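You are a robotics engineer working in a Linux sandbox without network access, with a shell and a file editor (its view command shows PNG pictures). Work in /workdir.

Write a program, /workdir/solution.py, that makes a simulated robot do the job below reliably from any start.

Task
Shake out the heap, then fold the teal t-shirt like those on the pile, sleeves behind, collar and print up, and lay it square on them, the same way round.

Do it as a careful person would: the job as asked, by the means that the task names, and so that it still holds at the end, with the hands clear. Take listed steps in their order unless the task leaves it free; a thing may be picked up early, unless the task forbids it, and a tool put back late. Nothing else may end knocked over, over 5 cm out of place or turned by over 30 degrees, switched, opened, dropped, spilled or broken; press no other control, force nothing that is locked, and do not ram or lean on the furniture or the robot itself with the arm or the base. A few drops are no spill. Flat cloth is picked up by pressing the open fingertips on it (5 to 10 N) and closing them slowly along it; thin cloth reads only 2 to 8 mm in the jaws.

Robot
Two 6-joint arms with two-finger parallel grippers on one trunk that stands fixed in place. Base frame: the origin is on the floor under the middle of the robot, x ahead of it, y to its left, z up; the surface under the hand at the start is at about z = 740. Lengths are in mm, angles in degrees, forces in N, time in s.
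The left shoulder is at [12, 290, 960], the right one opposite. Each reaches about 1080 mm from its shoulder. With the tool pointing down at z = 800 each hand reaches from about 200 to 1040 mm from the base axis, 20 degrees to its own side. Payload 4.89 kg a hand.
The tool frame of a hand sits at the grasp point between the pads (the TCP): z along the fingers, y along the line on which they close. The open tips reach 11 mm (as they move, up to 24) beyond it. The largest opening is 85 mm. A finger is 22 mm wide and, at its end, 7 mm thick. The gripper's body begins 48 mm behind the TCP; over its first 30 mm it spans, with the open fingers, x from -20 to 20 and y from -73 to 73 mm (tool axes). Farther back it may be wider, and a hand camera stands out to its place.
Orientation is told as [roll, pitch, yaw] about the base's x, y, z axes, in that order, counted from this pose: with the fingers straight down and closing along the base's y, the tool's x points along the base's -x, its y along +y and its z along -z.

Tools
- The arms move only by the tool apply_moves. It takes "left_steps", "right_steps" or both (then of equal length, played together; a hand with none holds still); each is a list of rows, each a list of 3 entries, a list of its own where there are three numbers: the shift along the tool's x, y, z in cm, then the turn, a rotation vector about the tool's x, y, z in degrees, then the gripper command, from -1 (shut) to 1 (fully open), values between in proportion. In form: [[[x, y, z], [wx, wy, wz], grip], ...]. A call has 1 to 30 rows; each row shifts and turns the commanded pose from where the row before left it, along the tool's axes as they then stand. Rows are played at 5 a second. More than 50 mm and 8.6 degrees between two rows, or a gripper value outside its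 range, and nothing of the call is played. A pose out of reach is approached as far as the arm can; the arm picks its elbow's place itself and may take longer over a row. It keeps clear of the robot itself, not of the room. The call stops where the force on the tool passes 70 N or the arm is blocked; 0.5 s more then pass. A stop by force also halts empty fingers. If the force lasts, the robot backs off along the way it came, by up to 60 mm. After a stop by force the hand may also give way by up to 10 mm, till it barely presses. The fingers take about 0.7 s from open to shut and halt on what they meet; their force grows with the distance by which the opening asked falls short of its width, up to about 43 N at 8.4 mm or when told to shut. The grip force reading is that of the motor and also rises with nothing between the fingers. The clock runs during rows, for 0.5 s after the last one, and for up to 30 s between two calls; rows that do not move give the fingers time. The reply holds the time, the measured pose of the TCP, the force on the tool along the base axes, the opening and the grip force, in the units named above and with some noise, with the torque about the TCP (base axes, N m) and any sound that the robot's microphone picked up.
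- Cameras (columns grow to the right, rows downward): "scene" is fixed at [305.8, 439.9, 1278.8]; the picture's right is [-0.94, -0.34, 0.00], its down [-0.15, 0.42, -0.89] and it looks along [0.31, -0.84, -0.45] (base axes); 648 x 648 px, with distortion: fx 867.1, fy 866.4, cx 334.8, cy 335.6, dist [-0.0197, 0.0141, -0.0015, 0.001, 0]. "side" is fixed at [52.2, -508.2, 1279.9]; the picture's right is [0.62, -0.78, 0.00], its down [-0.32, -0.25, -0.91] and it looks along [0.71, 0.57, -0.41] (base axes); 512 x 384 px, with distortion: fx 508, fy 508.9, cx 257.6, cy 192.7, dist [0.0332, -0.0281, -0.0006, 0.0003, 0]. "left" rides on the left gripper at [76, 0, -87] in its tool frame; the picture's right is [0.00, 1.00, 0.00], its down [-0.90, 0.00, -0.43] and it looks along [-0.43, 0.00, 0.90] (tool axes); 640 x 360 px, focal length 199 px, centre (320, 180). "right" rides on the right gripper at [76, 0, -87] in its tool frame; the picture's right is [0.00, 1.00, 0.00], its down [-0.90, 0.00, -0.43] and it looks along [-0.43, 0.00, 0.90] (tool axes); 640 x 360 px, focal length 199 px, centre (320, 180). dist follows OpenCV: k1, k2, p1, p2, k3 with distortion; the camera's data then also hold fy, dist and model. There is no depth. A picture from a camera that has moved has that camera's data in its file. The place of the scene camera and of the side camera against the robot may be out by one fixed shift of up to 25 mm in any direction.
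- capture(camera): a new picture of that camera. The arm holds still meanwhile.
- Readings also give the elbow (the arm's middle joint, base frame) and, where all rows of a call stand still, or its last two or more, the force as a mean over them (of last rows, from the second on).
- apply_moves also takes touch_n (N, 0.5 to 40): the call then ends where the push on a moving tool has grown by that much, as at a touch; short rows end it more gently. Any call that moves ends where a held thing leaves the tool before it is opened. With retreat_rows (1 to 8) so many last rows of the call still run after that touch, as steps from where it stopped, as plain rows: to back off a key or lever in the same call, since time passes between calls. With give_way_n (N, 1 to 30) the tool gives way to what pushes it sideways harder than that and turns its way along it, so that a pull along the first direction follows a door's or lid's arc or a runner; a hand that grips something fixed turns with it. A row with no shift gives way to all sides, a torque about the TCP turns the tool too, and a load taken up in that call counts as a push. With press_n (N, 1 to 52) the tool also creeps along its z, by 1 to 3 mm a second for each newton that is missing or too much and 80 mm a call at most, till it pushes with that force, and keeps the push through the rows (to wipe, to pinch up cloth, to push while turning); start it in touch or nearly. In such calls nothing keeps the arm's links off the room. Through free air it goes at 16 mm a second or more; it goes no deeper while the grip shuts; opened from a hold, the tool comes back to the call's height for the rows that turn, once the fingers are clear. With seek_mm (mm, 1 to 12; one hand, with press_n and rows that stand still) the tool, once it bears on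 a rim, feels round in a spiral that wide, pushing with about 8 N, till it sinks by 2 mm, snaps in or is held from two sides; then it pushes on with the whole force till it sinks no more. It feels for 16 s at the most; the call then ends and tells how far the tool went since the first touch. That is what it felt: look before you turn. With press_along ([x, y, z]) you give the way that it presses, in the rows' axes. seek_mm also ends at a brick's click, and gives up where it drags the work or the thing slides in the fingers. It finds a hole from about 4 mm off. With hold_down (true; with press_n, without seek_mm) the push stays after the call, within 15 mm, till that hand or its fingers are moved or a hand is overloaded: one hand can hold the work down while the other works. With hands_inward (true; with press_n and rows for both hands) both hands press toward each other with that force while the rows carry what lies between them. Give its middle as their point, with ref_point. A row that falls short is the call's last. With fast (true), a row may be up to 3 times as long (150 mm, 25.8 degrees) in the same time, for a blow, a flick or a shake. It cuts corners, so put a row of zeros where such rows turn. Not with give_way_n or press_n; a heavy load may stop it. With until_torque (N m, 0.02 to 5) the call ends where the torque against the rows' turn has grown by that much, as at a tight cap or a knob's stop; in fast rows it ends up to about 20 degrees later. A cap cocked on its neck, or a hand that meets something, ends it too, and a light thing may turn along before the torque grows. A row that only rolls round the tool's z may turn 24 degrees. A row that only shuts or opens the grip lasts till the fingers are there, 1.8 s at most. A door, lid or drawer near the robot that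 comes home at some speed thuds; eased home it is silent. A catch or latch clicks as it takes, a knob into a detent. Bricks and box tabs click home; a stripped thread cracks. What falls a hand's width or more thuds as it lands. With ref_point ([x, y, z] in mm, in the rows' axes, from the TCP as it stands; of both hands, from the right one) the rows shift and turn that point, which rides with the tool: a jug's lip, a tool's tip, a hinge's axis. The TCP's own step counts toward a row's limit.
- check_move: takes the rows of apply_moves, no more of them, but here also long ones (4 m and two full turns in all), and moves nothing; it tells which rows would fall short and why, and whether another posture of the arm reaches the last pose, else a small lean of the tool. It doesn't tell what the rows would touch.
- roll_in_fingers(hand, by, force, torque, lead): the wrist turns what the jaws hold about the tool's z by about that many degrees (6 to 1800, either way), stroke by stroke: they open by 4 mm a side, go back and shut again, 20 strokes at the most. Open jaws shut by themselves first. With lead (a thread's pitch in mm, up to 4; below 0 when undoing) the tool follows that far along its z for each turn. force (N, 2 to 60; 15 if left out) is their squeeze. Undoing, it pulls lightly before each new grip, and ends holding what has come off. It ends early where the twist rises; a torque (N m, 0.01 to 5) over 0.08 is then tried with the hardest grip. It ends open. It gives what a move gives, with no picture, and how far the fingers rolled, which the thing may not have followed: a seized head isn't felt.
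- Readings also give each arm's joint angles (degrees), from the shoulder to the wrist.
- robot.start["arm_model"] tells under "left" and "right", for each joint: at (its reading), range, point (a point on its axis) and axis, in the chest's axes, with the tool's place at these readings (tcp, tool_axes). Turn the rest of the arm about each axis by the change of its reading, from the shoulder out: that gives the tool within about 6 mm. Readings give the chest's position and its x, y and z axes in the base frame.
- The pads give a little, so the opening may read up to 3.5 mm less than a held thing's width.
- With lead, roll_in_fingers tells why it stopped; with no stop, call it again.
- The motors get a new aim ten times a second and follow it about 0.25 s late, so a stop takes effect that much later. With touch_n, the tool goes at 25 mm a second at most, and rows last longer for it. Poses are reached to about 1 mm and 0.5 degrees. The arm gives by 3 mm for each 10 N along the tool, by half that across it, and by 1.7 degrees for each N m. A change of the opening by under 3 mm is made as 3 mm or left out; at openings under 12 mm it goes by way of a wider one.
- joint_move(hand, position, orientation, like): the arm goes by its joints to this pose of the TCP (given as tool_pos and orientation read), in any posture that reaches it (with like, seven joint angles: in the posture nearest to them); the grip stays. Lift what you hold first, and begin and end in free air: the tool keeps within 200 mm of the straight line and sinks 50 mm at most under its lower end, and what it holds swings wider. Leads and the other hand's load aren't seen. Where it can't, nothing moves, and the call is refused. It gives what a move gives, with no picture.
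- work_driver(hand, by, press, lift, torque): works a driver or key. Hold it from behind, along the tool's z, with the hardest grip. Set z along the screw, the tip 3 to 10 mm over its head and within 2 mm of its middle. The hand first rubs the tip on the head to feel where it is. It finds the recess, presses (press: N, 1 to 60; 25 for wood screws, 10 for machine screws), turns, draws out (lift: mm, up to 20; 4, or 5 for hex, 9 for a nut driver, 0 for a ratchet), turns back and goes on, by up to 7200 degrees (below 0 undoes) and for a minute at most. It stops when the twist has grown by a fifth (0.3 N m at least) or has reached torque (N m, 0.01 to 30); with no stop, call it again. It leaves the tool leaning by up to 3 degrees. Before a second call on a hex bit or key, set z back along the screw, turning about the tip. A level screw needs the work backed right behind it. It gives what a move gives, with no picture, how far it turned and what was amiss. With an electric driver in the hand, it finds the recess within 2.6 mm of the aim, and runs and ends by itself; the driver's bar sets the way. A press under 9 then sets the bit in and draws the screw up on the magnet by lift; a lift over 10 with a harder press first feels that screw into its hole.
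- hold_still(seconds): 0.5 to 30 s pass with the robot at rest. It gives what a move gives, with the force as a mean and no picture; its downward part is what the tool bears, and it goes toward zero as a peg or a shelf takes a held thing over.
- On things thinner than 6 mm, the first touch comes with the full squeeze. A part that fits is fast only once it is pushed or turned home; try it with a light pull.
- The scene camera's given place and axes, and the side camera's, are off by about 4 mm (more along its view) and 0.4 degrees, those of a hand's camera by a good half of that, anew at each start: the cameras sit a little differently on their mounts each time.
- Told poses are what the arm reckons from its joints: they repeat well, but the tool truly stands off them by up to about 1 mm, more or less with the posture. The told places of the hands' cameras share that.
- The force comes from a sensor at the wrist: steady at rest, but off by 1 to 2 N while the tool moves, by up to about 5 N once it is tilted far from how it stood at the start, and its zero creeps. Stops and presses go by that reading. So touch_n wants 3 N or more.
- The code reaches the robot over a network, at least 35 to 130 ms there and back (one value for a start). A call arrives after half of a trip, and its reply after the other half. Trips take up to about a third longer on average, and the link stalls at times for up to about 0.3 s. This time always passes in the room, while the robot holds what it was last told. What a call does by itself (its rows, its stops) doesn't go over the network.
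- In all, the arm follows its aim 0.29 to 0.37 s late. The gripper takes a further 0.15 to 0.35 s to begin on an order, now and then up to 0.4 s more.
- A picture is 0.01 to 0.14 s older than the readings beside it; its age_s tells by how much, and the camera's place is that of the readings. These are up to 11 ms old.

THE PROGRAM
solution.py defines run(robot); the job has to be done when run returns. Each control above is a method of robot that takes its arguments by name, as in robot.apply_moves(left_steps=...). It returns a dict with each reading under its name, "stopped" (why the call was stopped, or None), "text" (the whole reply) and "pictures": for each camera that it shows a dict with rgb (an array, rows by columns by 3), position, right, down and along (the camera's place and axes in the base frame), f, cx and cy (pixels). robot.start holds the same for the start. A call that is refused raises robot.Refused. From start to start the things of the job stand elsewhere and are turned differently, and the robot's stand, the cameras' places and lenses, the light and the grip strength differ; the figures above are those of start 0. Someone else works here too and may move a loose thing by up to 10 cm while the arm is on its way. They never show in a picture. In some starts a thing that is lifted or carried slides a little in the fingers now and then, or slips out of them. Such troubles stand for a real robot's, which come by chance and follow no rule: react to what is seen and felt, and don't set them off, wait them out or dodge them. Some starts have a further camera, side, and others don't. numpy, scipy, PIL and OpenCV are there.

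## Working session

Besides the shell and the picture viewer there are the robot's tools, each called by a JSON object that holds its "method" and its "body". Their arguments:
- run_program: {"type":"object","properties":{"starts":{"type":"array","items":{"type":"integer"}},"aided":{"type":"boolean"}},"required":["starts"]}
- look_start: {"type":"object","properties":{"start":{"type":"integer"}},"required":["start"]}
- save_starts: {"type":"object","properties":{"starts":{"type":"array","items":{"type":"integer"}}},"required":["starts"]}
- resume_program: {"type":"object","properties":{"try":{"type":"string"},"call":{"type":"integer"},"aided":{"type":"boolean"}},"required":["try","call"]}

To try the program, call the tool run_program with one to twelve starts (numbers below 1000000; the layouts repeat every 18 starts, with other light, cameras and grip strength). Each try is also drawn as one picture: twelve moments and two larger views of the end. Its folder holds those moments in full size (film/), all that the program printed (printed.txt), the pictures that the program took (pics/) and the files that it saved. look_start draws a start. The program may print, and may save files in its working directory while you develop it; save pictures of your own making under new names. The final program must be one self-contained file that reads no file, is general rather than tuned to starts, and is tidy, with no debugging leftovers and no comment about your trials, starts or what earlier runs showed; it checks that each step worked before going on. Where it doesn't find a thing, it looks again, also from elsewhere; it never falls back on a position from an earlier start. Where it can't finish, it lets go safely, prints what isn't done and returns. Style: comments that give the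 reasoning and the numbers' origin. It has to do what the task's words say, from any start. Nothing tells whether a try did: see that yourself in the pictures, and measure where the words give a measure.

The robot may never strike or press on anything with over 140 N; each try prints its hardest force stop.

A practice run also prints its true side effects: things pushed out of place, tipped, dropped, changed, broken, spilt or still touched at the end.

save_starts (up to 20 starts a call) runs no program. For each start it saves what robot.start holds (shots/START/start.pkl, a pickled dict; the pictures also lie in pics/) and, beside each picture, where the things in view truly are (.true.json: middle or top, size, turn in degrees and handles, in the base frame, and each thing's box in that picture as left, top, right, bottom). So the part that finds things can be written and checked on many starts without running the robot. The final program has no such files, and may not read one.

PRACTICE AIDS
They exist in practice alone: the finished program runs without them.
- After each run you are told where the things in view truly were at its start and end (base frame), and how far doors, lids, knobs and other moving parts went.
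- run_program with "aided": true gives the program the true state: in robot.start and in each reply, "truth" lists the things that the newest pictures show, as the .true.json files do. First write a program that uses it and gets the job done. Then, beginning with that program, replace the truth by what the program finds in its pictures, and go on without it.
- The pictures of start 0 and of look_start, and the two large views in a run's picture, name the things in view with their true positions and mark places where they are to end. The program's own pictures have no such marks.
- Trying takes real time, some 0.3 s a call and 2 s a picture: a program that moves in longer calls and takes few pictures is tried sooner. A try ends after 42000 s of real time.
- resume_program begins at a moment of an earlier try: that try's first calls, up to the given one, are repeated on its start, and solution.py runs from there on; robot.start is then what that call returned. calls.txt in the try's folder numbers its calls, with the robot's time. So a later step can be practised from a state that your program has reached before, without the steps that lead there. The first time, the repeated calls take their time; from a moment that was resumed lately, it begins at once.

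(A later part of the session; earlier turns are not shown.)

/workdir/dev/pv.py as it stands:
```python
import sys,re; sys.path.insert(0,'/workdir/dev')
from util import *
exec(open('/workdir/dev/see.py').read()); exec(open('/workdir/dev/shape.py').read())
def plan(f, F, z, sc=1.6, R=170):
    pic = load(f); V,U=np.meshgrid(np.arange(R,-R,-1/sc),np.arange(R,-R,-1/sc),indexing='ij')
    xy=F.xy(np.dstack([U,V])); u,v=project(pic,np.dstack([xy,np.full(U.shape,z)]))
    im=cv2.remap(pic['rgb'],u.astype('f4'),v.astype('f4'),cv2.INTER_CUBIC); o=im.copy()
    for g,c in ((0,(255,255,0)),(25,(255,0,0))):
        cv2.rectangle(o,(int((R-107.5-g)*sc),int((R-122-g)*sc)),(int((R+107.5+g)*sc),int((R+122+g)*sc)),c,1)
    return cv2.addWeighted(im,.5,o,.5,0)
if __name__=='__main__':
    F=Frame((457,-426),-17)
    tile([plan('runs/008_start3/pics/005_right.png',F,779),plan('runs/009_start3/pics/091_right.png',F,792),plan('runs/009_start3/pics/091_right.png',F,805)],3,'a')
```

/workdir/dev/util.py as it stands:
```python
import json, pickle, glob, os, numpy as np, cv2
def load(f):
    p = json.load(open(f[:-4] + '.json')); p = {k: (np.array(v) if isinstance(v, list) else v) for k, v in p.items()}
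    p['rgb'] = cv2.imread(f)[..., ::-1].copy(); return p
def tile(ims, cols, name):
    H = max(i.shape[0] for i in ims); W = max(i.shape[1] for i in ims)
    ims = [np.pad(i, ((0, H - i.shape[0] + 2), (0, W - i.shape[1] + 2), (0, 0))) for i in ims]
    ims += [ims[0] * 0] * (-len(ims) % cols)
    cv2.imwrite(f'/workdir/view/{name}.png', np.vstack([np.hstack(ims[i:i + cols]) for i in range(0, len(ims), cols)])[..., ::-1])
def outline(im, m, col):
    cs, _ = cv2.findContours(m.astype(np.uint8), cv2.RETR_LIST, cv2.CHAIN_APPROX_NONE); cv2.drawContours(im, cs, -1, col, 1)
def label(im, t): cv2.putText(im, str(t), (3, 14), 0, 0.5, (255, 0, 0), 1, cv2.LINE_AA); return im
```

```bash
cd /workdir; cat dev/arms.py dev/var.py dev/log.py
```

```text
HANDS = ('left', 'right')
SIDE = {'left': 1.0, 'right': -1.0}
DOWN = np.diag([-1.0, 1.0, -1.0])
TIP = 24.0
SHUT, OPEN = 0.0, 85.0
KEEP = np.nan
UPRIGHT = (0.0, 0.0)

class Trouble(Exception):
    pass

class Lost(Exception):
    pass

def pose(xy=(KEEP, KEEP), z=KEEP, yaw=KEEP, tilt=(KEEP, KEEP), opening=KEEP):
    return np.array([*xy, z, yaw, *tilt, opening], float)

def turned(*degrees):
    return cv2.Rodrigues(np.radians(np.array(degrees, float)))[0]

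def tool_axes(yaw, tilt):
    return turned(tilt[1], -tilt[0], 0) @ turned(0, 0, yaw) @ DOWN

def tip_shortfall(opening):
    return max(0.0, 56.0 - np.sqrt(57.15 ** 2 - (opening / 2 - 4.9) ** 2))

class Arms:
    def __init__(self, robot):
        self.robot = robot
        self.state = dict(robot.start)
        self.base = {h: np.array([60.0, 420 * SIDE[h], 960]) for h in HANDS}
        self.aim = {}
        for h in HANDS:
            fingers = self.axes(h)[:, 2]
            tilt = np.degrees(np.arccos(np.clip(-fingers[2], -1, 1))) * unit(heading(fingers))
            yaw = heading((tool_axes(0, tilt) @ DOWN).T @ self.axes(h)[:, 1]) - 90
            opening = self.state[h + '_opening']
            self.aim[h] = pose(self.tip(h)[:2], self.tip(h)[2], wrap(yaw), tilt, opening if opening > 15 else SHUT)

    def axes(self, hand):
        return Rotation.from_euler('xyz', self.state[hand + '_orientation'], degrees=True).as_matrix() @ DOWN

    def tip(self, hand):
        return np.array(self.state[hand + '_tool_pos']) + TIP * self.axes(hand)[:, 2]

    def wrist(self, hand, tip, axes):
        return tip - (TIP + 242) * axes[:, 2] - self.base[hand]

    def stretch(self, hand, tip, axes):
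        wrist = self.wrist(hand, tip, axes)
        plane = heading(wrist) + SIDE[hand] * np.degrees(np.arcsin(min(1.0, 134 / np.hypot(*wrist[:2]))))
        link = np.cross(axes[:, 2], [*unit(plane + 90), 0])
        end = wrist - 100 * link / np.linalg.norm(link)
        return np.hypot(end[:2] @ unit(plane), end[2])

    def reaching(self, hand, p):
        """TCP, axes and opening for a pose; the hand leans outward or inward as far as its reach needs."""
        outward = unit(heading(p[:3] - self.base[hand]) + 5 * SIDE[hand])
        least = np.inf
        for lean in range(80):
            trial = tool_axes(p[3], p[4:6] + lean * outward)
            stretch = self.stretch(hand, p[:3], trial)
            if stretch > least - 0.3:
                break
            axes, least = trial, stretch
            if stretch < 803:
                break
        for lean in range(1, 45):
            if np.hypot(*self.wrist(hand, p[:3], axes)[:2]) > 250:
                break
            axes = tool_axes(p[3], p[4:6] - lean * outward)
        return p[:3] - TIP * axes[:, 2], axes, p[6]

    @staticmethod
    def rows(path):
        return [[(a[1].T @ (b[0] - a[0]) / 10).tolist(), Rotation.from_matrix(a[1].T @ b[1]).as_rotvec(degrees=True).tolist(),
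                 float(np.clip(b[2] / 42.5 - 1, -1, 1))] for a, b in zip(path, path[1:])]

    def move(self, *legs, step=45.0, **options):
        hands = [h for h in HANDS if any(h in leg for leg in legs)]
        now = {h: np.r_[self.tip(h), self.aim[h][3:]] for h in hands}
        path = {h: [(np.array(self.state[h + '_tool_pos']), self.axes(h), now[h][6])] for h in hands}
        for leg in legs:
            goal = {h: np.where(np.isnan(leg.get(h, pose())), now[h], leg.get(h, pose())) for h in hands}
            longest = leg.get('step', step)
            n = max(leg.get('rows', 1), *(int(np.ceil(np.linalg.norm((goal[h] - now[h])[:3]) / longest)) for h in hands))
            while True:
                part = {h: [self.reaching(h, p) for p in np.linspace(now[h], goal[h], n + 1)] for h in hands}
                turn = max(np.linalg.norm(row[1]) for h in hands for row in self.rows(part[h]))
                if turn <= (7.5 if options else 20) or n > 40:
                    break
                n += 1
            for h in hands:
                path[h] += part[h][1:]
            now = goal
        self.aim.update(now)
        rows = {h: self.rows(path[h]) for h in hands}
        for i in range(0, len(rows[hands[0]]), 30):
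            call = {h + '_steps': rows[h][i:i + 30] for h in hands}
            shift, turn = np.max([np.linalg.norm(row[:2], axis=1) for part in call.values() for row in part], axis=0)
            if shift > 4.99 or turn > 8.55:
                call['fast'] = True
            self.state.update(self.robot.apply_moves(**call, **options))
            LOG(self, options) #DEV
            if self.state['stopped'] and 'touch_n' not in options:
                raise Trouble(self.state['stopped'])

    def picture(self, hand):
        reply = self.robot.capture(camera=hand)
        LOGP(self, hand, reply) #DEV
        return reply['pictures'][hand]

    def holds(self, hand):
        return self.aim[hand][6] == SHUT and self.state[hand + '_opening'] > 1.2

    def stance(self, hand, xy, closing, lean=0.0, turn=0.0):
        """Yaw and tilt for a pinch. The hand leans only about its closing line, so that both tips bear."""
        options = []
        for swing in (0, 15, -15, 30, -30, 45, -45, 60, -60, 75, -75, 90):
            yaw = wrap(closing + swing + turn - 90 + 45 * SIDE[hand], 180) - 45 * SIDE[hand] - turn
            away = unit(yaw) * np.sign(unit(yaw) @ (xy - self.base[hand][:2]))
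            for more in range(0, 36 - int(max(lean, 0)), 3):
                short = max(0, self.stretch(hand, np.r_[xy, TABLE_Z], tool_axes(yaw, (lean + more) * away)) - 800)
                options.append((abs(swing) + 1.5 * more + 20 * short, yaw, (lean + more) * away))
        return min(options, key=lambda option: option[0])[1:]

    def pinch(self, spots, opening=45.0, floor=TABLE_Z, thick=4.0, over=70.0, force=7.0):
        """spots: hand -> (xy, closing heading[, lean])"""
        stances = {h: self.stance(h, *spot) for h, spot in spots.items()}
        low = {h: floor + thick - tip_shortfall(opening) + 9 * np.sin(np.radians(np.hypot(*stances[h][1]))) for h in spots}
        self.move({h: pose(spots[h][0], floor + over, *stances[h], opening) for h in spots},
                  {'step': 40, **{h: pose(z=low[h] + 10) for h in spots}}, {h: pose(z=low[h]) for h in spots}, step=100)
        self.move({'rows': 2, **{h: pose() for h in spots}}, {h: pose(opening=SHUT) for h in spots}, press_n=force)
V = {}
def choose(robot):
    n = layout(robot); order = [0, 1, 2, 3, 4, 5, 6, 8, 9, 13, 15, 16]; k = order.index(n) if n in order else n % 12
    V.update(rounds=4, opening=(32, 38)[k // 6], lean=((20, 35), (10, 35))[k // 3 % 2], hemclose=(90, 0)[k % 2], sweep=(0, 0, 13, 0, 0, 17, 0, 13, 0, 0, 17, 0)[k], halflean=(30, 42)[k // 2 % 2], release=(36, 50)[k // 4 % 2])
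    V.update(dict(inset=12, carry=50, hem=12) if k % 3 else dict(inset=18, carry=56, hem=0))
    V.update({'strokes': ((70, 0), (45,))[k // 2 % 2], 'from': 68, 'pull': (14, 22)[k // 6], 'iron': (15, 19, 23)[k % 3]})
    WIDTH['hem'] = (170, 182)[(k + k // 2) % 2]
    say('layout', n, V, WIDTH)

T0 = time.time(); TRUTH = {}
def LOG(a, options):
    s = a.state
    print(f"  [{time.time()-T0:5.0f}] t={s['t']} {options or ''} {s['stopped'] or ''}", *[f"| {h[0]} {np.round(a.tip(h)).astype(int).tolist()} {np.round(s[h+'_orientation']).astype(int).tolist()} F{s[h+'_wrist_force']} o{s[h+'_opening']}" for h in HANDS], file=LOGF, flush=True)
    for h in HANDS:
        e = np.linalg.norm(a.tip(h)[:2] - a.aim[h][:2])
        if e > 8: print('     SHORT', h, round(e), file=LOGF, flush=True)
    extra = [l for l in s['text'].split('\n') if not l.startswith(('t:', 'left', 'right', 'chest', 'stopped'))]
    if extra: print('     TEXT', extra, file=LOGF, flush=True)
    for t in s.get('truth') or []:
        if t['name'] == 'teal t-shirt' and VERBOSE: print('        truth', [np.round(t[k]).astype(int).tolist() for k in ('own_corners', 'neck')], t['top_z'], file=LOGF, flush=True)
VERBOSE = True
PILE = {}
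def LOGP(a, hand, reply):
    for t in reply.get('truth') or []:
        if t['name'].startswith('folded') and t['centre'][2] > 760: PILE.update(t)
    for t in reply.get('truth') or []:
        if t['name'] == 'teal t-shirt':
            TRUTH.update(t); print(f"  pic {hand} t={a.state['t']}", [np.round(t[k]).astype(int).tolist() for k in ('own_corners', 'neck')], t['lies_open'], t['top_z'], file=LOGF, flush=True)
LOGF = open('log.txt', 'w')
def say(*a): print(*a, file=LOGF, flush=True)
NSHOT = [0]
def show(view, name, marks=(), polys=()):
    im = view.rgb.clip(0, 255).astype(np.uint8)
    for p in marks: cv2.circle(im, tuple(np.round(to_cell(p[:2])).astype(int).tolist()), 3, (255, 0, 0), 1)
    for p in polys: cv2.polylines(im, [np.round(to_cell(p)).astype(np.int32)], True, (255, 0, 255), 1)
    NSHOT[0] += 1
    cv2.imwrite(f'v{NSHOT[0]:02d}_{name}.png', im[..., ::-1])
def guarded(f):
    def g(robot):
        import traceback
        try: f(robot)
        except Exception as e:
            traceback.print_exc(file=LOGF); LOGF.flush(); print('EXC', repr(e)[:150])
    return g
HEAPS = {0: [637, -92], 1: [505, 48], 2: [544, -22], 3: [527, -72], 4: [745, -224], 5: [670, 117], 6: [664, 0], 7: [509, 85], 8: [428, 117], 9: [534, 88], 10: [585, 129], 11: [569, -56], 12: [601, -35], 13: [658, 4], 14: [616, 13], 15: [529, -60], 16: [605, 70], 17: [731, 17]}
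def layout(robot):
    T = [t for t in robot.start.get('truth', []) if t['name'] == 'teal t-shirt']
    return min(HEAPS, key=lambda n: np.hypot(*(np.array(HEAPS[n]) - T[0]['centre'][:2]))) if T else 0
FAKE = False
def parts(f): return ' '.join(f'{n}:{f.share(n,1):.1f}/{f.share(n,-1):.1f}' for n in dict.fromkeys(f.pattern.names))
def profile(o):
    r = lambda x: int(round(x)) if np.isfinite(x) else None
    return f"L{[r(o.side(1, v)) for v in (50, 135, 200, 300, 380, 450)]} R{[r(o.side(-1, v)) for v in (50, 135, 200, 300, 380, 450)]} ends{[[r(o.end(s, u)) for u in (80, 55, 0, -55, -80)] for s in (-1, 1)]} top {TRUTH.get('top_z')} neck {np.round(o.frame.uv(TRUTH['neck'][:2])) if TRUTH else ''}"
V = {}
```

```bash
cd /workdir; cat dev/see.py dev/shape.py
```

```text
import time, pickle
import numpy as np, cv2
from scipy import ndimage
from scipy.spatial.transform import Rotation

TABLE_Z = 740.0
CELL = 2.0
X_FAR, Y_LEFT = 1300.0, 900.0
GRID_X, GRID_Y = np.meshgrid(np.arange(X_FAR, 100, -CELL), np.arange(Y_LEFT, -1000, -CELL), indexing='ij')
GRID = np.stack([GRID_X, GRID_Y], -1)
OWN_FINGERS = np.array([(0, 360), (0, 345), (115, 272), (165, 260), (225, 205), (262, 205), (262, 262), (250, 314),
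                        (390, 314), (380, 262), (380, 205), (418, 205), (478, 260), (528, 272), (640, 345), (640, 360)], np.int32)

def unit(deg):
    return np.array([np.cos(np.radians(deg)), np.sin(np.radians(deg))])

def heading(v):
    return float(np.degrees(np.arctan2(v[1], v[0])))

def wrap(deg, period=360.0):
    return (deg + period / 2) % period - period / 2

def to_cell(xy):
    xy = np.asarray(xy, float)
    return np.stack([(Y_LEFT - xy[..., 1]) / CELL, (X_FAR - xy[..., 0]) / CELL], -1)

def from_cell(cr):
    cr = np.asarray(cr, float)
    return np.stack([X_FAR - cr[..., 1] * CELL, Y_LEFT - cr[..., 0] * CELL], -1)

def disc(radius):
    n = 2 * int(round(radius / CELL)) + 1
    return cv2.getStructuringElement(cv2.MORPH_ELLIPSE, (n, n))

def grow(mask, mm):
    if mm >= 0:
        return cv2.distanceTransform((~mask).astype(np.uint8), cv2.DIST_L2, 5) * CELL <= mm
    return cv2.distanceTransform(mask.astype(np.uint8), cv2.DIST_L2, 5) * CELL > -mm

def project(pic, points):
    d = points - pic['position']
    depth = np.maximum(d @ pic['along'], 1e-3)
    return pic['cx'] + pic['f'] * (d @ pic['right']) / depth, pic['cy'] + pic['f'] * (d @ pic['down']) / depth

def balanced(pic):
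    rgb = pic['rgb'].astype(np.float32) + 1
    level = rgb.mean(-1)
    grey = (np.ptp(rgb, axis=-1) < 0.3 * level) & (level > 60) & (level < 245)
    grey[210:] = False
    cast = np.median(rgb[grey] / level[grey][:, None], axis=0) if grey.sum() > 500 else np.ones(3)
    return (rgb / cast).astype(np.float32)

class View:
    def __init__(self, pics, z=TABLE_Z + 4):
        points = np.dstack([GRID, np.full(GRID_X.shape, z)])
        self.rgb = np.zeros(points.shape, np.float32)
        best = np.full(GRID_X.shape, np.inf)
        for pic in pics:
            u, v = (a.astype(np.float32) for a in project(pic, points))
            clear = np.ones(pic['rgb'].shape[:2], np.uint8)
            cv2.fillPoly(clear, [OWN_FINGERS], 0)
            clear[[0, -1]] = clear[:, [0, -1]] = 0
            away = np.linalg.norm(points - pic['position'], axis=-1)
            take = (cv2.remap(clear, u, v, cv2.INTER_NEAREST) > 0) & (away < best)
            self.rgb[take] = cv2.remap(balanced(pic), u, v, cv2.INTER_LINEAR)[take]
            best[take] = away[take]
        self.seen = np.isfinite(best)
        r, g, b = np.moveaxis(cv2.GaussianBlur(self.rgb, (0, 0), 0.7) + 1, -1, 0)
        self.teal = self.seen & ((g - r) / (g + r) > 0.15) & (g > 0.98 * b) & (g > 22)
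        self.yellow = self.seen & ((g - b) / (g + b) > 0.22) & (r > 0.85 * g) & (r < 1.3 * g) & grow(self.teal, 25)
        self.grey = self.seen & (np.ptp([r, g, b], axis=0) < 0.2 * g) & (g > 45)
        cloth = cv2.morphologyEx((self.teal | self.yellow).astype(np.uint8), cv2.MORPH_OPEN, disc(2))
        self.cloth = ndimage.binary_fill_holes(cloth)

    @staticmethod
    def largest(mask):
        labels, n = ndimage.label(mask)
        sizes = np.bincount(labels.ravel(), minlength=2)[1:] * CELL ** 2
        return labels == np.argmax(sizes) + 1 if sizes.max() > 4000 else None


class Frame:
    """A place on the table: v runs along the heading, u to the left of it."""
    def __init__(self, origin, angle):
        self.origin, self.angle = np.asarray(origin, float), float(angle)
        self.axes = np.array([unit(angle + 90), unit(angle)])

    def xy(self, uv):
        return self.origin + np.asarray(uv, float) @ self.axes

    def uv(self, xy):
        return (np.asarray(xy, float) - self.origin) @ self.axes.T

class Pattern:
    def __init__(self, half):
        whole = [(name, side, np.array(line, float)[::side] * [side, 1]) for side in (1, -1) for name, line in half[::side]]
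        self.corners = np.vstack([line for _, _, line in whole])
        samples = []
        for name, side, line in whole:
            for a, b in zip(line, line[1:]):
                n = max(1, round(np.linalg.norm(b - a) / 12))
                out = np.array([(b - a)[1], -(b - a)[0]]) / np.linalg.norm(b - a)
                samples += [(a + (i + 0.5) / n * (b - a), out, name, side) for i in range(n)]
        self.points, self.normals, self.names, self.sides = (np.array(column) for column in zip(*samples))

TEE = Pattern([('collar', [(0, 17), (30, 13), (55, 0)]), ('shoulder', [(55, 0), (75, 15), (149, 45)]),
               ('sleeve', [(149, 45), (198, 70), (273, 123), (217, 215), (179, 204)]),
               ('side', [(179, 204), (177, 481)]), ('hem', [(177, 481), (0, 481)])])
FOLDED = Pattern([('fold', [(0, -113), (99, -110)]), ('side', [(99, -110), (101, 105)]), ('top', [(101, 105), (0, 108)])])

def border(mask):
    lines, _ = cv2.findContours(mask.astype(np.uint8), cv2.RETR_EXTERNAL, cv2.CHAIN_APPROX_NONE)
    return from_cell(max(lines, key=len)[:, 0])

def sample(field, xy):
    return ndimage.map_coordinates(field, np.moveaxis(to_cell(xy), -1, 0)[::-1], order=1, mode='nearest')

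class Fit(Frame):
    def __init__(self, mask, pattern, about=None, anchor=None):
        inside = mask.astype(np.uint8)
        field = CELL * (cv2.distanceTransform(1 - inside, cv2.DIST_L2, 5) - cv2.distanceTransform(inside, cv2.DIST_L2, 5) + inside - 0.5)
        rim = border(mask)
        along = (np.roll(rim, -8, 0) - np.roll(rim, 8, 0)) @ [1, 1j]
        points, normals = pattern.points[:, ::-1] @ [1, 1j], pattern.normals[:, ::-1] @ [1, 1j]
        turn = (-1j * along / np.maximum(abs(along), 1e-6))[::6, None] / normals[::3]
        shift = (rim @ [1, 1j])[::6, None] - turn * points[::3]
        likely = abs(wrap(np.degrees(np.angle(turn)) - (about or 0))) <= (180 if about is None else 35)
        if anchor:
            miss = abs(shift + turn * complex(*anchor[0][::-1]) - complex(*anchor[1]))
            likely &= miss <= max(25, miss.min())
        turn, shift = turn[likely][:, None], shift[likely][:, None]

        def match(tolerance, every=1):
            p, n = shift + turn * points[::every], turn * normals[::every]
            outer, inner = (sample(field, np.stack([q.real, q.imag], -1)) for q in (p + 6 * n, p - 6 * n))
            gap = (outer + inner) / 2
            return np.clip((outer - inner) / 10, 0, 1) ** 2 * np.exp(-(gap / tolerance) ** 2), gap, p, n

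        best = np.argsort(-match(14, 2)[0].sum(1))[:120]
        turn, shift = turn[best], shift[best]
        for tolerance in (25, 20, 15, 12, 10, 8, 8, 8):
            weight, gap, p, n = match(tolerance)
            slope = np.stack([n.real, n.imag, ((p - shift).conj() * n).imag / 200], -1)
            normal = np.einsum('hp,hpi,hpj->hij', weight, slope, slope) + 0.3 * np.eye(3)
            step = -np.linalg.solve(normal, np.einsum('hp,hpi->hi', weight * gap, slope)[..., None])
            shift, turn = shift + step[:, 0] + 1j * step[:, 1], turn * np.exp(1j * step[:, 2] / 200)
        weight = match(10)[0]
        corners = pattern.corners[:, ::-1].astype(np.float32)
        local = ((rim @ [1, 1j])[::12] - shift) / turn
        spill = np.array([np.mean([cv2.pointPolygonTest(corners, (q.real, q.imag), True) < -20 for q in row]) for row in local])
        best = np.argmax(weight.mean(1) - 0.5 * spill)
        super().__init__([shift[best, 0].real, shift[best, 0].imag], np.degrees(np.angle(turn[best, 0])))
        self.pattern, self.weight, self.spill = pattern, weight[best], spill[best]

    def share(self, name=None, side=None):
        """The share of the pattern's outline, or of a part of it, that the cloth's edge follows."""
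        take = np.ones(len(self.weight), bool)
        if name:
            take &= self.pattern.names == name
        if side:
            take &= self.pattern.sides == side
        return float(self.weight[take].mean())

def loose_end(mask):
    """The spot and heading of the part that stands out most from a heap."""
    rim = border(mask)
    crowd = sum(cv2.filter2D(mask.astype(np.float32), -1, disc(r) / disc(r).sum()) for r in (50, 80))
    cloth = GRID[mask]
    lobe = cloth[np.linalg.norm(cloth - rim[np.argmin(sample(crowd, rim))], axis=1) < 75]
    outward = heading(lobe.mean(0) - cloth.mean(0))
    reach = lobe @ unit(outward)
    return lobe[reach > reach.max() - 35].mean(0), outward

class Outline:
    """The edges of a piece of cloth, measured in a frame."""
    def __init__(self, mask, frame):
        self.frame, self.uv = frame, frame.uv(border(mask))

    def extreme(self, axis, sign, at):
        bands = [self.uv[abs(self.uv[:, 1 - axis] - (at + shift)) < 2.5, axis] for shift in (-8, -4, 0, 4, 8)]
        found = [(sign * band).max() for band in bands if len(band)]
        return sign * float(np.median(found)) if found else np.nan

    def side(self, sign, v):
        return self.extreme(0, sign, v)

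    def end(self, sign, u):
        return self.extreme(1, sign, u)

    def side_line(self, sign, v0, v1):
        v = np.arange(v0, v1, 16.0)
        u = np.array([self.side(sign, at) for at in v])
        return np.polynomial.Polynomial.fit(v[np.isfinite(u)], u[np.isfinite(u)], 1).convert()
```

```bash
cd /workdir; cat dev/ev.py dev/fv.py dev/mv.py; ls runs/013_start0; python3 dev/ev.py 4 runs/013_start{0,1,2,3,4,8,13,15}; grep -h -E "^(layout|packet|end|pile)" runs/013_start{0,1,2,3,4,5,8,13,15}/log.txt
```

```text
import sys,re; sys.path.insert(0,'/workdir/dev')
from pv import *
# usage: ev.py cols rundirs...   pile before | end (plan) | scene
ims=[]
for d in sys.argv[2:]:
    log=open(d+'/log.txt').read(); m=re.findall(r"^pile \[\s*(\S+)\s+(\S+)\s*\] (\S+) \S+ truth (\[.*?\]|None) (\S+)",log,re.M)
    if not m: continue
    m=m[-1]
    F=Frame(eval(m[3])[:2],float(m[4])+90) if m[3]!='None' else Frame([float(m[0]),float(m[1])],float(m[2])+1)
    r=sorted(glob.glob(d+'/pics/*_right.png')); sc=sorted(glob.glob(d+'/pics/*_scene.png'))
    ims.append(label(plan(r[-1],F,795,1.3),d[5:]))
    if int(sys.argv[1])%2==0:
        p=load(sc[-1]); u,v=project(p,np.r_[F.origin,790][None]); 
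        M=np.array([[1.7,0,221-1.7*u[0]],[0,1.7,221-1.7*v[0]]]); ims.append(cv2.warpAffine(p['rgb'],M,(442,442),flags=cv2.INTER_CUBIC))
tile(ims,int(sys.argv[1]),'a')
import sys,re; sys.path.insert(0,'/workdir/dev')
from util import *
# usage: fv.py out cols scale u v0 v1 files...  plan views redrawn in the frame of the last 'flat'/'sleeves' fit, ticks every 50 mm
exec(open('/workdir/dev/see.py').read()); exec(open('/workdir/dev/shape.py').read())
out,cols,sc,U,v0,v1=sys.argv[1],int(sys.argv[2]),*map(float,sys.argv[3:7]); ims=[]
for f in sys.argv[7:]:
    log=open(os.path.dirname(f)+'/log.txt').read()
    m=re.findall(r'^(?:flat|sleeves|frame) \[\s*(\S+)\s+(\S+)\s*\] (\S+)',log,re.M)[-1]; F=Frame([float(m[0]),float(m[1])],float(m[2]))
    V,Uu=np.meshgrid(np.arange(v1,v0,-1/sc),np.arange(U,-U,-1/sc),indexing='ij'); c=to_cell(F.xy(np.dstack([Uu,V]))).astype('f4')
    im=cv2.remap(cv2.imread(f)[...,::-1].copy(),c[...,0],c[...,1],cv2.INTER_CUBIC); o=im.copy()
    for u in (-105,0,105): cv2.line(o,(int((U-u)*sc),0),(int((U-u)*sc),2000),(255,255,0),1)
    for v in (0,240,481): cv2.line(o,(0,int((v1-v)*sc)),(2000,int((v1-v)*sc)),(255,255,0),1)
    ims.append(label(cv2.addWeighted(im,.6,o,.4,0),re.sub(r'runs/|_start|\.png',' ',f)))
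tile(ims,cols,out)
import sys; sys.path.insert(0,'/workdir/dev')
from util import *
# usage: mv.py out cols size scale pattern...   crops plan views round the shirt
out,cols,size,scale=sys.argv[1],int(sys.argv[2]),int(sys.argv[3]),float(sys.argv[4]); ims=[]
import re
for f in sys.argv[5:]:
    im=cv2.imread(f)[...,::-1].astype(int); m=(im[...,1]-im[...,0]>35)&(im[...,1]>im[...,2])
    n,lab,st,ce=cv2.connectedComponentsWithStats(m.astype(np.uint8)); k=[i for i in range(1,n) if st[i,4]>2500] or [0]
    k=min(k,key=lambda i:ce[i][0]); cx,cy=st[k,0]+st[k,2]//2,st[k,1]+st[k,3]//2
    im=np.pad(im.astype(np.uint8),((size,size),(size,size),(0,0)))[cy+size//2:cy+size//2+size,cx+size//2:cx+size//2+size]
    im=cv2.resize(im,None,fx=scale,fy=scale,interpolation=cv2.INTER_CUBIC)
    ims.append(label(im,re.sub(r'runs/|_start|\.png','  ',f)))
tile(ims,cols,out)
calls.txt
film
film.png
log.txt
pics
printed.txt
solution.py
v01_look.png
v02_strip.png
v03_look.png
v04_look.png
v05_look.png
v06_look.png
v07_look.png
v08_end.png
v09_end.png
layout 0 {'rounds': 4, 'opening': 32, 'lean': (20, 35), 'hemclose': 90, 'sweep': 0, 'halflean': 30, 'release': 36, 'inset': 18, 'carry': 56, 'hem': 0, 'strokes': (70, 0), 'from': 68, 'pull': 14, 'iron': 15} {'sleeve': 212.0, 'hem': 170}
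pile [ 508. -430.] 8.6 0.88 truth [505.0, -430.0, 771.0] -80.0 middle 0
pile [ 508. -430.] 8.6 0.88 truth [505.0, -430.0, 771.0] -80.0 middle 0
packet L[108, 107, 104, None, None, None] R[-102, -103, -102, None, None, None] ends[[-26, -26, -16, -17, -13], [226, 214, 220, 219, 227]] top 778.0 neck [10. 27.]
end L[96, 96, 91, None, None, None] R[-101, -107, -90, None, None, None] ends[[-32, -29, -23, -24, -28], [217, 219, 216, 214, 210]] top 815.0 neck [  4. 171.] [array([  1., -89.])]
end L[94, 96, 91, None, None, None] R[-104, -113, -90, None, None, None] ends[[-32, -29, -23, -24, -28], [217, 219, 217, 214, 212]] top 815.0 neck [ -1. 169.] [array([ -2., -90.])]
layout 1 {'rounds': 4, 'opening': 32, 'lean': (20, 35), 'hemclose': 0, 'sweep': 0, 'halflean': 30, 'release': 36, 'inset': 12, 'carry': 50, 'hem': 12, 'strokes': (70, 0), 'from': 68, 'pull': 14, 'iron': 19} {'sleeve': 212.0, 'hem': 182}
pile [ 430. -240.] 19.8 0.88 truth [428.0, -237.0, 771.0] -68.0 middle 190
pile [ 430. -240.] 19.9 0.88 truth [428.0, -237.0, 771.0] -68.0 middle 190
packet L[111, 112, 109, None, None, None] R[-99, -100, -100, None, None, None] ends[[-20, -24, -30, -29, -30], [222, 205, 207, 205, 225]] top 778.0 neck [14. 31.]
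end L[94, 98, 90, None, None, None] R[-101, -101, -88, None, None, None] ends[[-21, -22, -25, -25, -26], [217, 219, 217, 214, 210]] top 824.0 neck [  5. 176.] [array([ -1., -91.])]
end L[96, 97, 93, None, None, None] R[-100, -101, -87, None, None, None] ends[[-27, -26, -25, -25, -26], [217, 219, 216, 214, 210]] top 820.0 neck [ 11. 172.] [array([  1., -95.])]
layout 2 {'rounds': 4, 'opening': 32, 'lean': (20, 35), 'hemclose': 90, 'sweep': 13, 'halflean': 42, 'release': 36, 'inset': 12, 'carry': 50, 'hem': 12, 'strokes': (45,), 'from': 68, 'pull': 14, 'iron': 23} {'sleeve': 212.0, 'hem': 182}
pile [ 477. -447.] 12.4 0.88 truth [474.0, -446.0, 771.0] -76.0 middle 0
pile [ 476. -446.] 12.5 0.87 truth [474.0, -446.0, 771.0] -76.0 middle 0
packet L[99, 102, 99, None, None, None] R[-94, -95, -96, None, None, None] ends[[-25, -23, -21, -21, -22], [227, 219, 220, 218, 228]] top 776.0 neck [ 4. 24.]
end L[105, 109, 101, None, None, None] R[-94, -106, -101, None, None, None] ends[[-23, -18, -14, -19, -24], [217, 219, 216, 213, 212]] top 814.0 neck [  4. 188.] [array([  2., -77.])]
end L[105, 110, 101, None, None, None] R[-94, -109, -103, None, None, None] ends[[-23, -18, -14, -19, -24], [217, 219, 216, 214, 212]] top 813.0 neck [  5. 187.] [array([  3., -77.])]
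layout 3 {'rounds': 4, 'opening': 32, 'lean': (10, 35), 'hemclose': 0, 'sweep': 0, 'halflean': 42, 'release': 36, 'inset': 18, 'carry': 56, 'hem': 0, 'strokes': (45,), 'from': 68, 'pull': 14, 'iron': 15} {'sleeve': 212.0, 'hem': 170}
pile [ 457. -432.] -18.4 0.87 truth [457.0, -426.0, 771.0] -107.0 middle 0
pile [ 457. -432.] -18.3 0.86 truth [457.0, -426.0, 771.0] -107.0 middle 0
packet L[103, 105, 99, None, None, None] R[-103, -110, -107, None, None, None] ends[[-6, -23, -23, -21, -15], [220, 201, 205, 211, 229]] top 790.0 neck [19. 38.]
end L[93, 96, 88, None, None, None] R[-106, -107, -91, None, None, None] ends[[-20, -20, -19, -24, -26], [216, 219, 216, 214, 211]] top 835.0 neck [ 14. 171.] [array([  4., -82.])]
end L[94, 98, 88, None, None, None] R[-105, -105, -91, None, None, None] ends[[-22, -20, -19, -25, -27], [216, 219, 216, 214, 211]] top 834.0 neck [ 18. 171.] [array([  6., -84.])]
layout 4 {'rounds': 4, 'opening': 32, 'lean': (10, 35), 'hemclose': 90, 'sweep': 0, 'halflean': 30, 'release': 50, 'inset': 12, 'carry': 50, 'hem': 12, 'strokes': (70, 0), 'from': 68, 'pull': 14, 'iron': 19} {'sleeve': 212.0, 'hem': 170}
pile [ 668. -523.] 8.6 0.88 truth [664.0, -522.0, 771.0] -80.0 middle 0
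pile [ 668. -523.] 8.6 0.88 truth [664.0, -522.0, 771.0] -80.0 middle 0
packet L[101, 100, 95, None, None, None] R[-105, -110, -107, None, None, None] ends[[-14, -35, -2, -32, -21], [215, 193, 196, 198, 219]] top 780.0 neck [ 5. 29.]
end L[103, 111, 112, None, None, None] R[-107, -116, -95, None, None, None] ends[[-12, -8, -14, -16, -20], [217, 219, 216, 215, 212]] top 825.0 neck [ -8. 182.] [array([ -0., -71.])]
end L[103, 111, 117, None, None, None] R[-107, -117, -97, None, None, None] ends[[-13, -10, -16, -20, -22], [217, 219, 217, 217, 212]] top 823.0 neck [-10. 181.] [array([ -3., -76.])]
layout 5 {'rounds': 4, 'opening': 32, 'lean': (10, 35), 'hemclose': 0, 'sweep': 17, 'halflean': 30, 'release': 50, 'inset': 12, 'carry': 50, 'hem': 12, 'strokes': (70, 0), 'from': 68, 'pull': 14, 'iron': 23} {'sleeve': 212.0, 'hem': 182}
pile [ 616. -278.] -2.6 0.87 truth [617.0, -282.0, 771.0] -91.0 middle 126
layout 8 {'rounds': 4, 'opening': 38, 'lean': (20, 35), 'hemclose': 0, 'sweep': 13, 'halflean': 42, 'release': 50, 'inset': 12, 'carry': 50, 'hem': 12, 'strokes': (45,), 'from': 68, 'pull': 22, 'iron': 19} {'sleeve': 212.0, 'hem': 170}
pile [ 455. -255.] -24.6 0.57 truth [438.0, -255.0, 771.0] -112.0 middle 181
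pile [ 455. -255.] -24.7 0.57 truth [438.0, -255.0, 771.0] -112.0 middle 181
packet L[102, 103, 101, None, None, None] R[-100, -112, -109, None, None, None] ends[[-9, -6, -9, -6, -13], [230, 228, 230, 227, 239]] top 774.0 neck [ 4. 29.]
end L[93, 101, 88, None, None, None] R[-105, -120, -98, None, None, None] ends[[10, 7, 9, -9, -8], [208, 219, 207, 211, 205]] top 823.0 neck [ -3. 205.] []
end L[96, 102, 90, None, None, None] R[-102, -114, -99, None, None, None] ends[[8, 4, 7, -8, -7], [206, 216, 205, 208, 205]] top 824.0 neck [  6. 206.] []
layout 13 {'rounds': 4, 'opening': 38, 'lean': (10, 35), 'hemclose': 0, 'sweep': 0, 'halflean': 30, 'release': 36, 'inset': 18, 'carry': 56, 'hem': 0, 'strokes': (70, 0), 'from': 68, 'pull': 22, 'iron': 15} {'sleeve': 212.0, 'hem': 182}
pile [ 573. -293.] 13.7 0.89 truth [570.0, -289.0, 771.0] -74.0 middle 130
pile [ 572. -292.] 13.6 0.88 truth [570.0, -289.0, 771.0] -74.0 middle 130
packet L[111, 110, 105, None, None, None] R[-99, -102, -101, None, None, None] ends[[-28, -32, -5, -34, -28], [226, 211, 207, 206, 224]] top 779.0 neck [14. 32.]
end L[96, 98, 92, None, None, None] R[-106, -110, -90, None, None, None] ends[[-33, -30, -19, -35, -37], [218, 219, 217, 215, 211]] top 815.0 neck [ -1. 159.] [array([  -5., -103.])]
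end L[96, 99, 94, None, None, None] R[-109, -109, -90, None, None, None] ends[[-29, -28, -23, -36, -37], [218, 220, 217, 215, 211]] top 823.0 neck [-24. 154.] [array([ -13., -114.])]
layout 15 {'rounds': 4, 'opening': 38, 'lean': (10, 35), 'hemclose': 90, 'sweep': 17, 'halflean': 42, 'release': 36, 'inset': 12, 'carry': 50, 'hem': 12, 'strokes': (45,), 'from': 68, 'pull': 22, 'iron': 19} {'sleeve': 212.0, 'hem': 182}
pile [ 419. -388.] -0.8 0.88 truth [422.0, -386.0, 771.0] -89.0 middle 13
pile [ 419. -387.] 0.0 0.88 truth [422.0, -386.0, 771.0] -89.0 middle 14
packet L[97, 99, 97, None, None, None] R[-97, -101, -101, None, None, None] ends[[-4, -18, -2, -28, -18], [224, 212, 212, 208, 224]] top 776.0 neck [-6. 30.]
end L[95, 105, 88, None, None, None] R[-103, -119, -112, None, None, None] ends[[-16, 2, -17, -14, -9], [216, 218, 215, 214, 211]] top 826.0 neck [ 13. 214.] [array([  3., -48.])]
end L[95, 103, 88, None, None, None] R[-103, -155, -118, None, None, None] ends[[14, 14, 7, 10, 9], [216, 220, 217, 226, 211]] top 839.0 neck [-125.  195.] []
```

View /workdir/view/a.png

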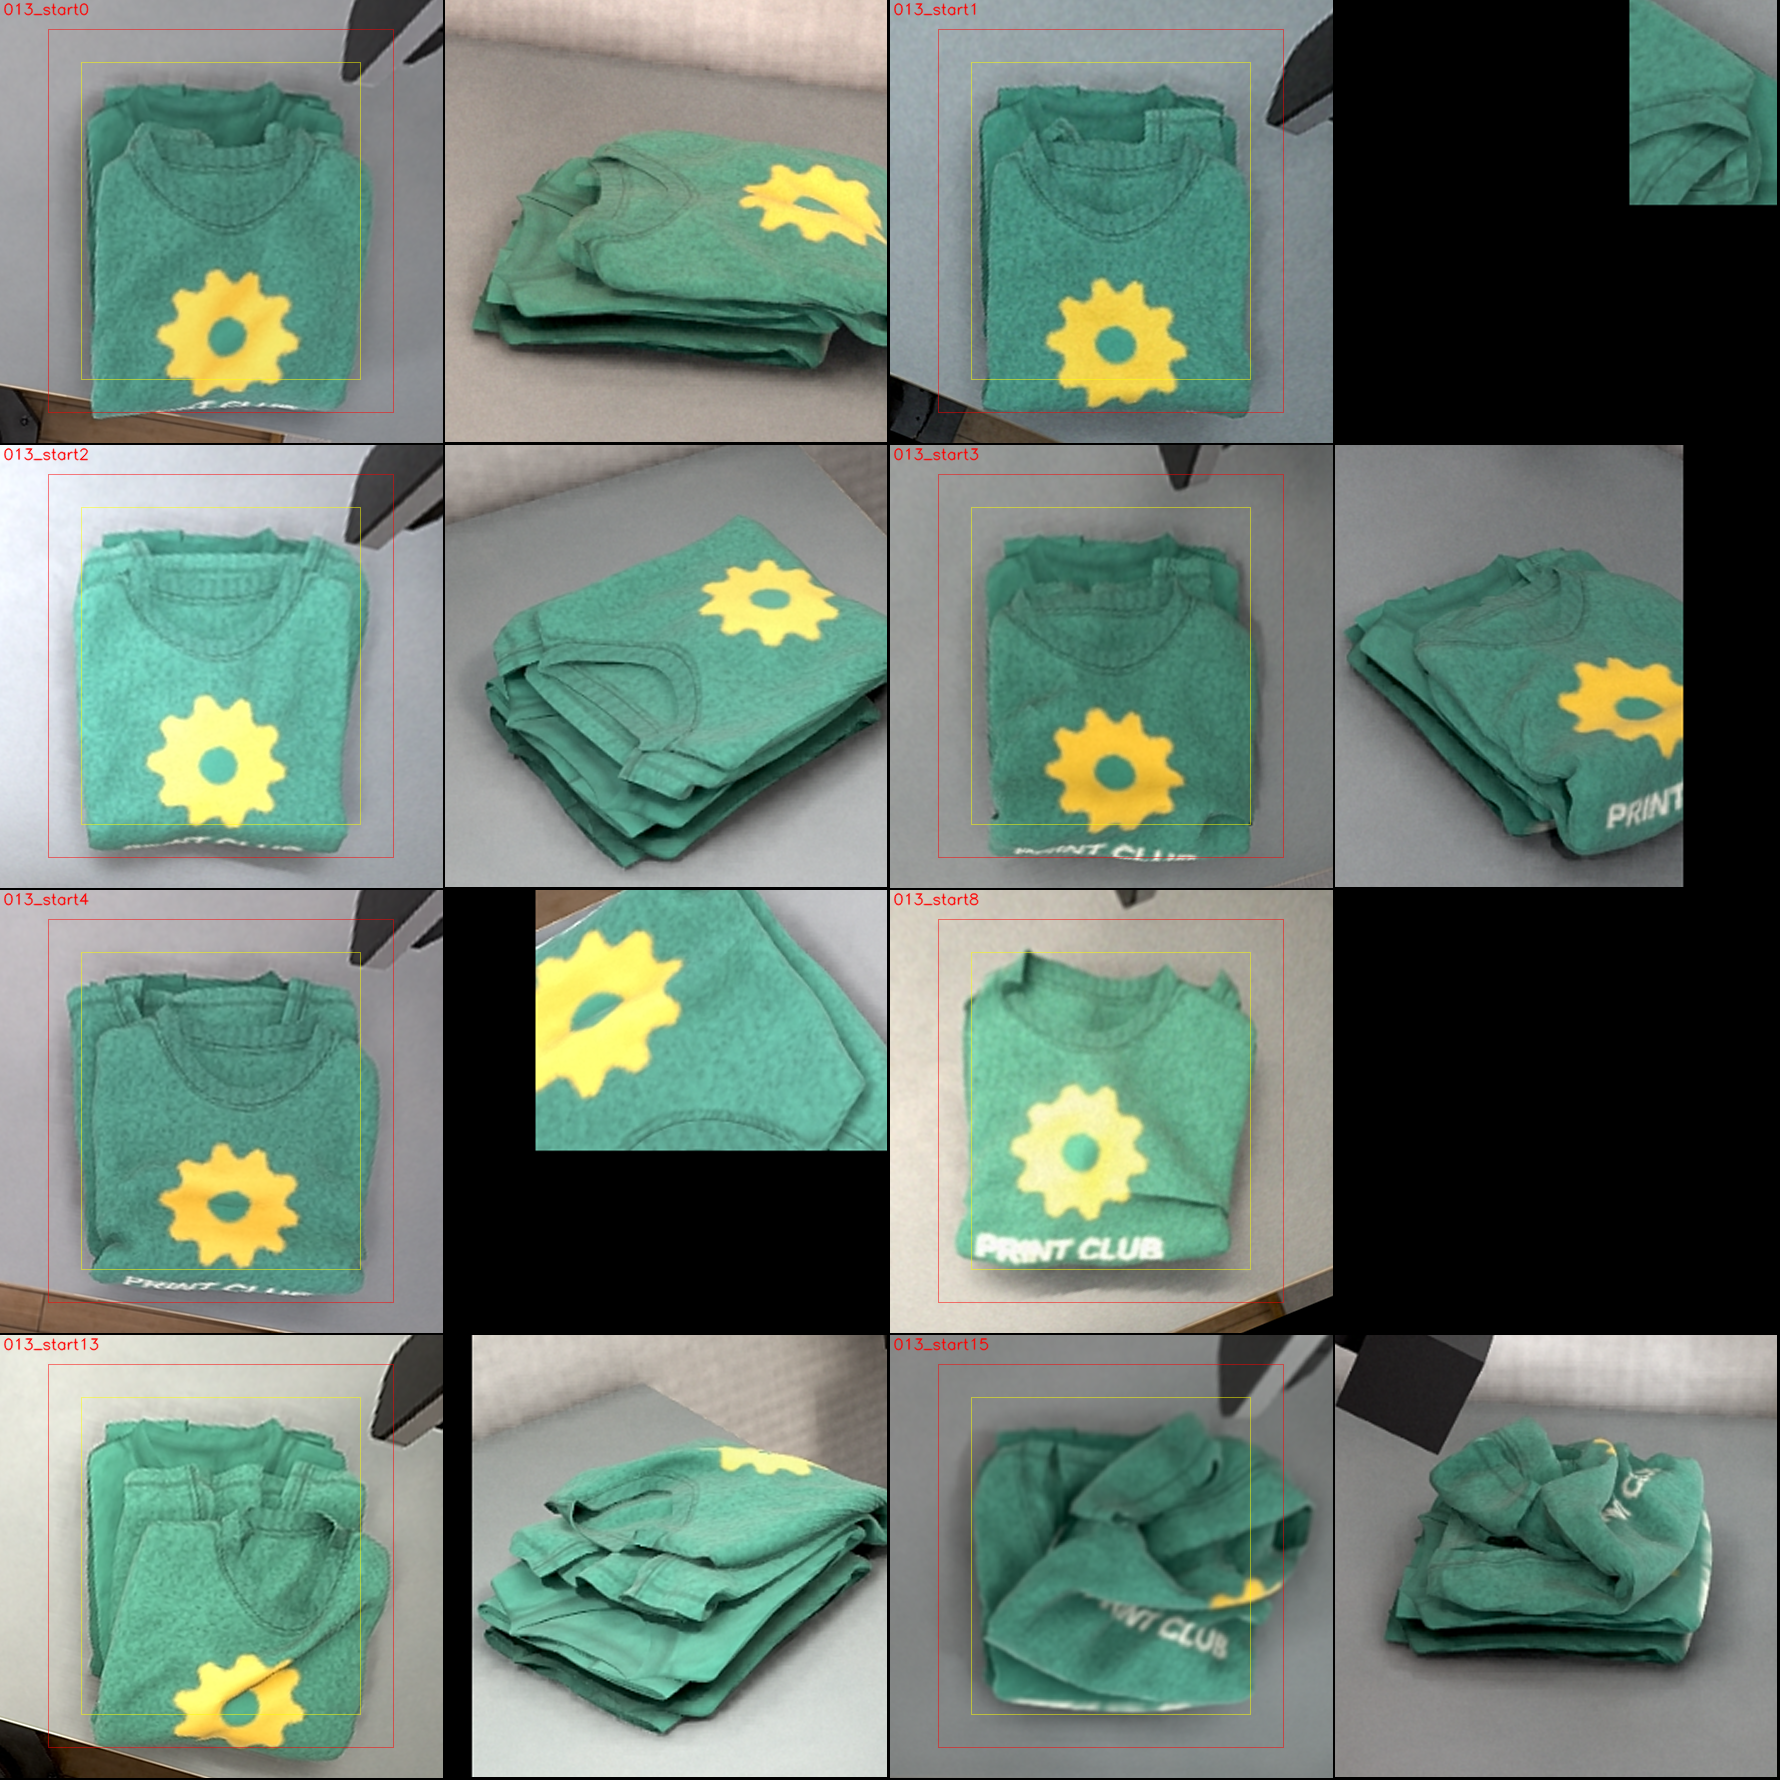

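```bash
cd /workdir; ls runs/013_start{0,1,2,3,4,8,13,15}/v*; python3 dev/fv.py a 4 1.2 180 -80 320 $(for k in 0 1 2 3 4 8 13 15; do ls runs/013_start$k/v*_look.png | tail -1; done)
```

```text
runs/013_start0/v01_look.png
runs/013_start0/v02_strip.png
runs/013_start0/v03_look.png
runs/013_start0/v04_look.png
runs/013_start0/v05_look.png
runs/013_start0/v06_look.png
runs/013_start0/v07_look.png
runs/013_start0/v08_end.png
runs/013_start0/v09_end.png
runs/013_start1/v01_look.png
runs/013_start1/v02_strip.png
runs/013_start1/v03_look.png
runs/013_start1/v04_look.png
runs/013_start1/v05_look.png
runs/013_start1/v06_look.png
runs/013_start1/v07_look.png
runs/013_start1/v08_end.png
runs/013_start1/v09_end.png
runs/013_start13/v01_look.png
runs/013_start13/v02_strip.png
runs/013_start13/v03_look.png
runs/013_start13/v04_look.png
runs/013_start13/v05_look.png
runs/013_start13/v06_look.png
runs/013_start13/v07_look.png
runs/013_start13/v08_end.png
runs/013_start13/v09_end.png
runs/013_start15/v01_look.png
runs/013_start15/v02_strip.png
runs/013_start15/v03_look.png
runs/013_start15/v04_look.png
runs/013_start15/v05_look.png
runs/013_start15/v06_look.png
runs/013_start15/v07_look.png
runs/013_start15/v08_end.png
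runs/013_start15/v09_end.png
runs/013_start2/v01_look.png
runs/013_start2/v02_strip.png
runs/013_start2/v03_look.png
runs/013_start2/v04_look.png
runs/013_start2/v05_look.png
runs/013_start2/v06_look.png
runs/013_start2/v07_look.png
runs/013_start2/v08_end.png
runs/013_start2/v09_end.png
runs/013_start3/v01_look.png
runs/013_start3/v02_strip.png
runs/013_start3/v03_look.png
runs/013_start3/v04_look.png
runs/013_start3/v05_look.png
runs/013_start3/v06_look.png
runs/013_start3/v07_look.png
runs/013_start3/v08_end.png
runs/013_start3/v09_end.png
runs/013_start4/v01_look.png
runs/013_start4/v02_strip.png
runs/013_start4/v03_look.png
runs/013_start4/v04_look.png
runs/013_start4/v05_look.png
runs/013_start4/v06_look.png
runs/013_start4/v07_look.png
runs/013_start4/v08_end.png
runs/013_start4/v09_end.png
runs/013_start8/v01_look.png
runs/013_start8/v02_strip.png
runs/013_start8/v03_look.png
runs/013_start8/v04_look.png
runs/013_start8/v05_look.png
runs/013_start8/v06_look.png
runs/013_start8/v07_look.png
runs/013_start8/v08_end.png
runs/013_start8/v09_end.png
```

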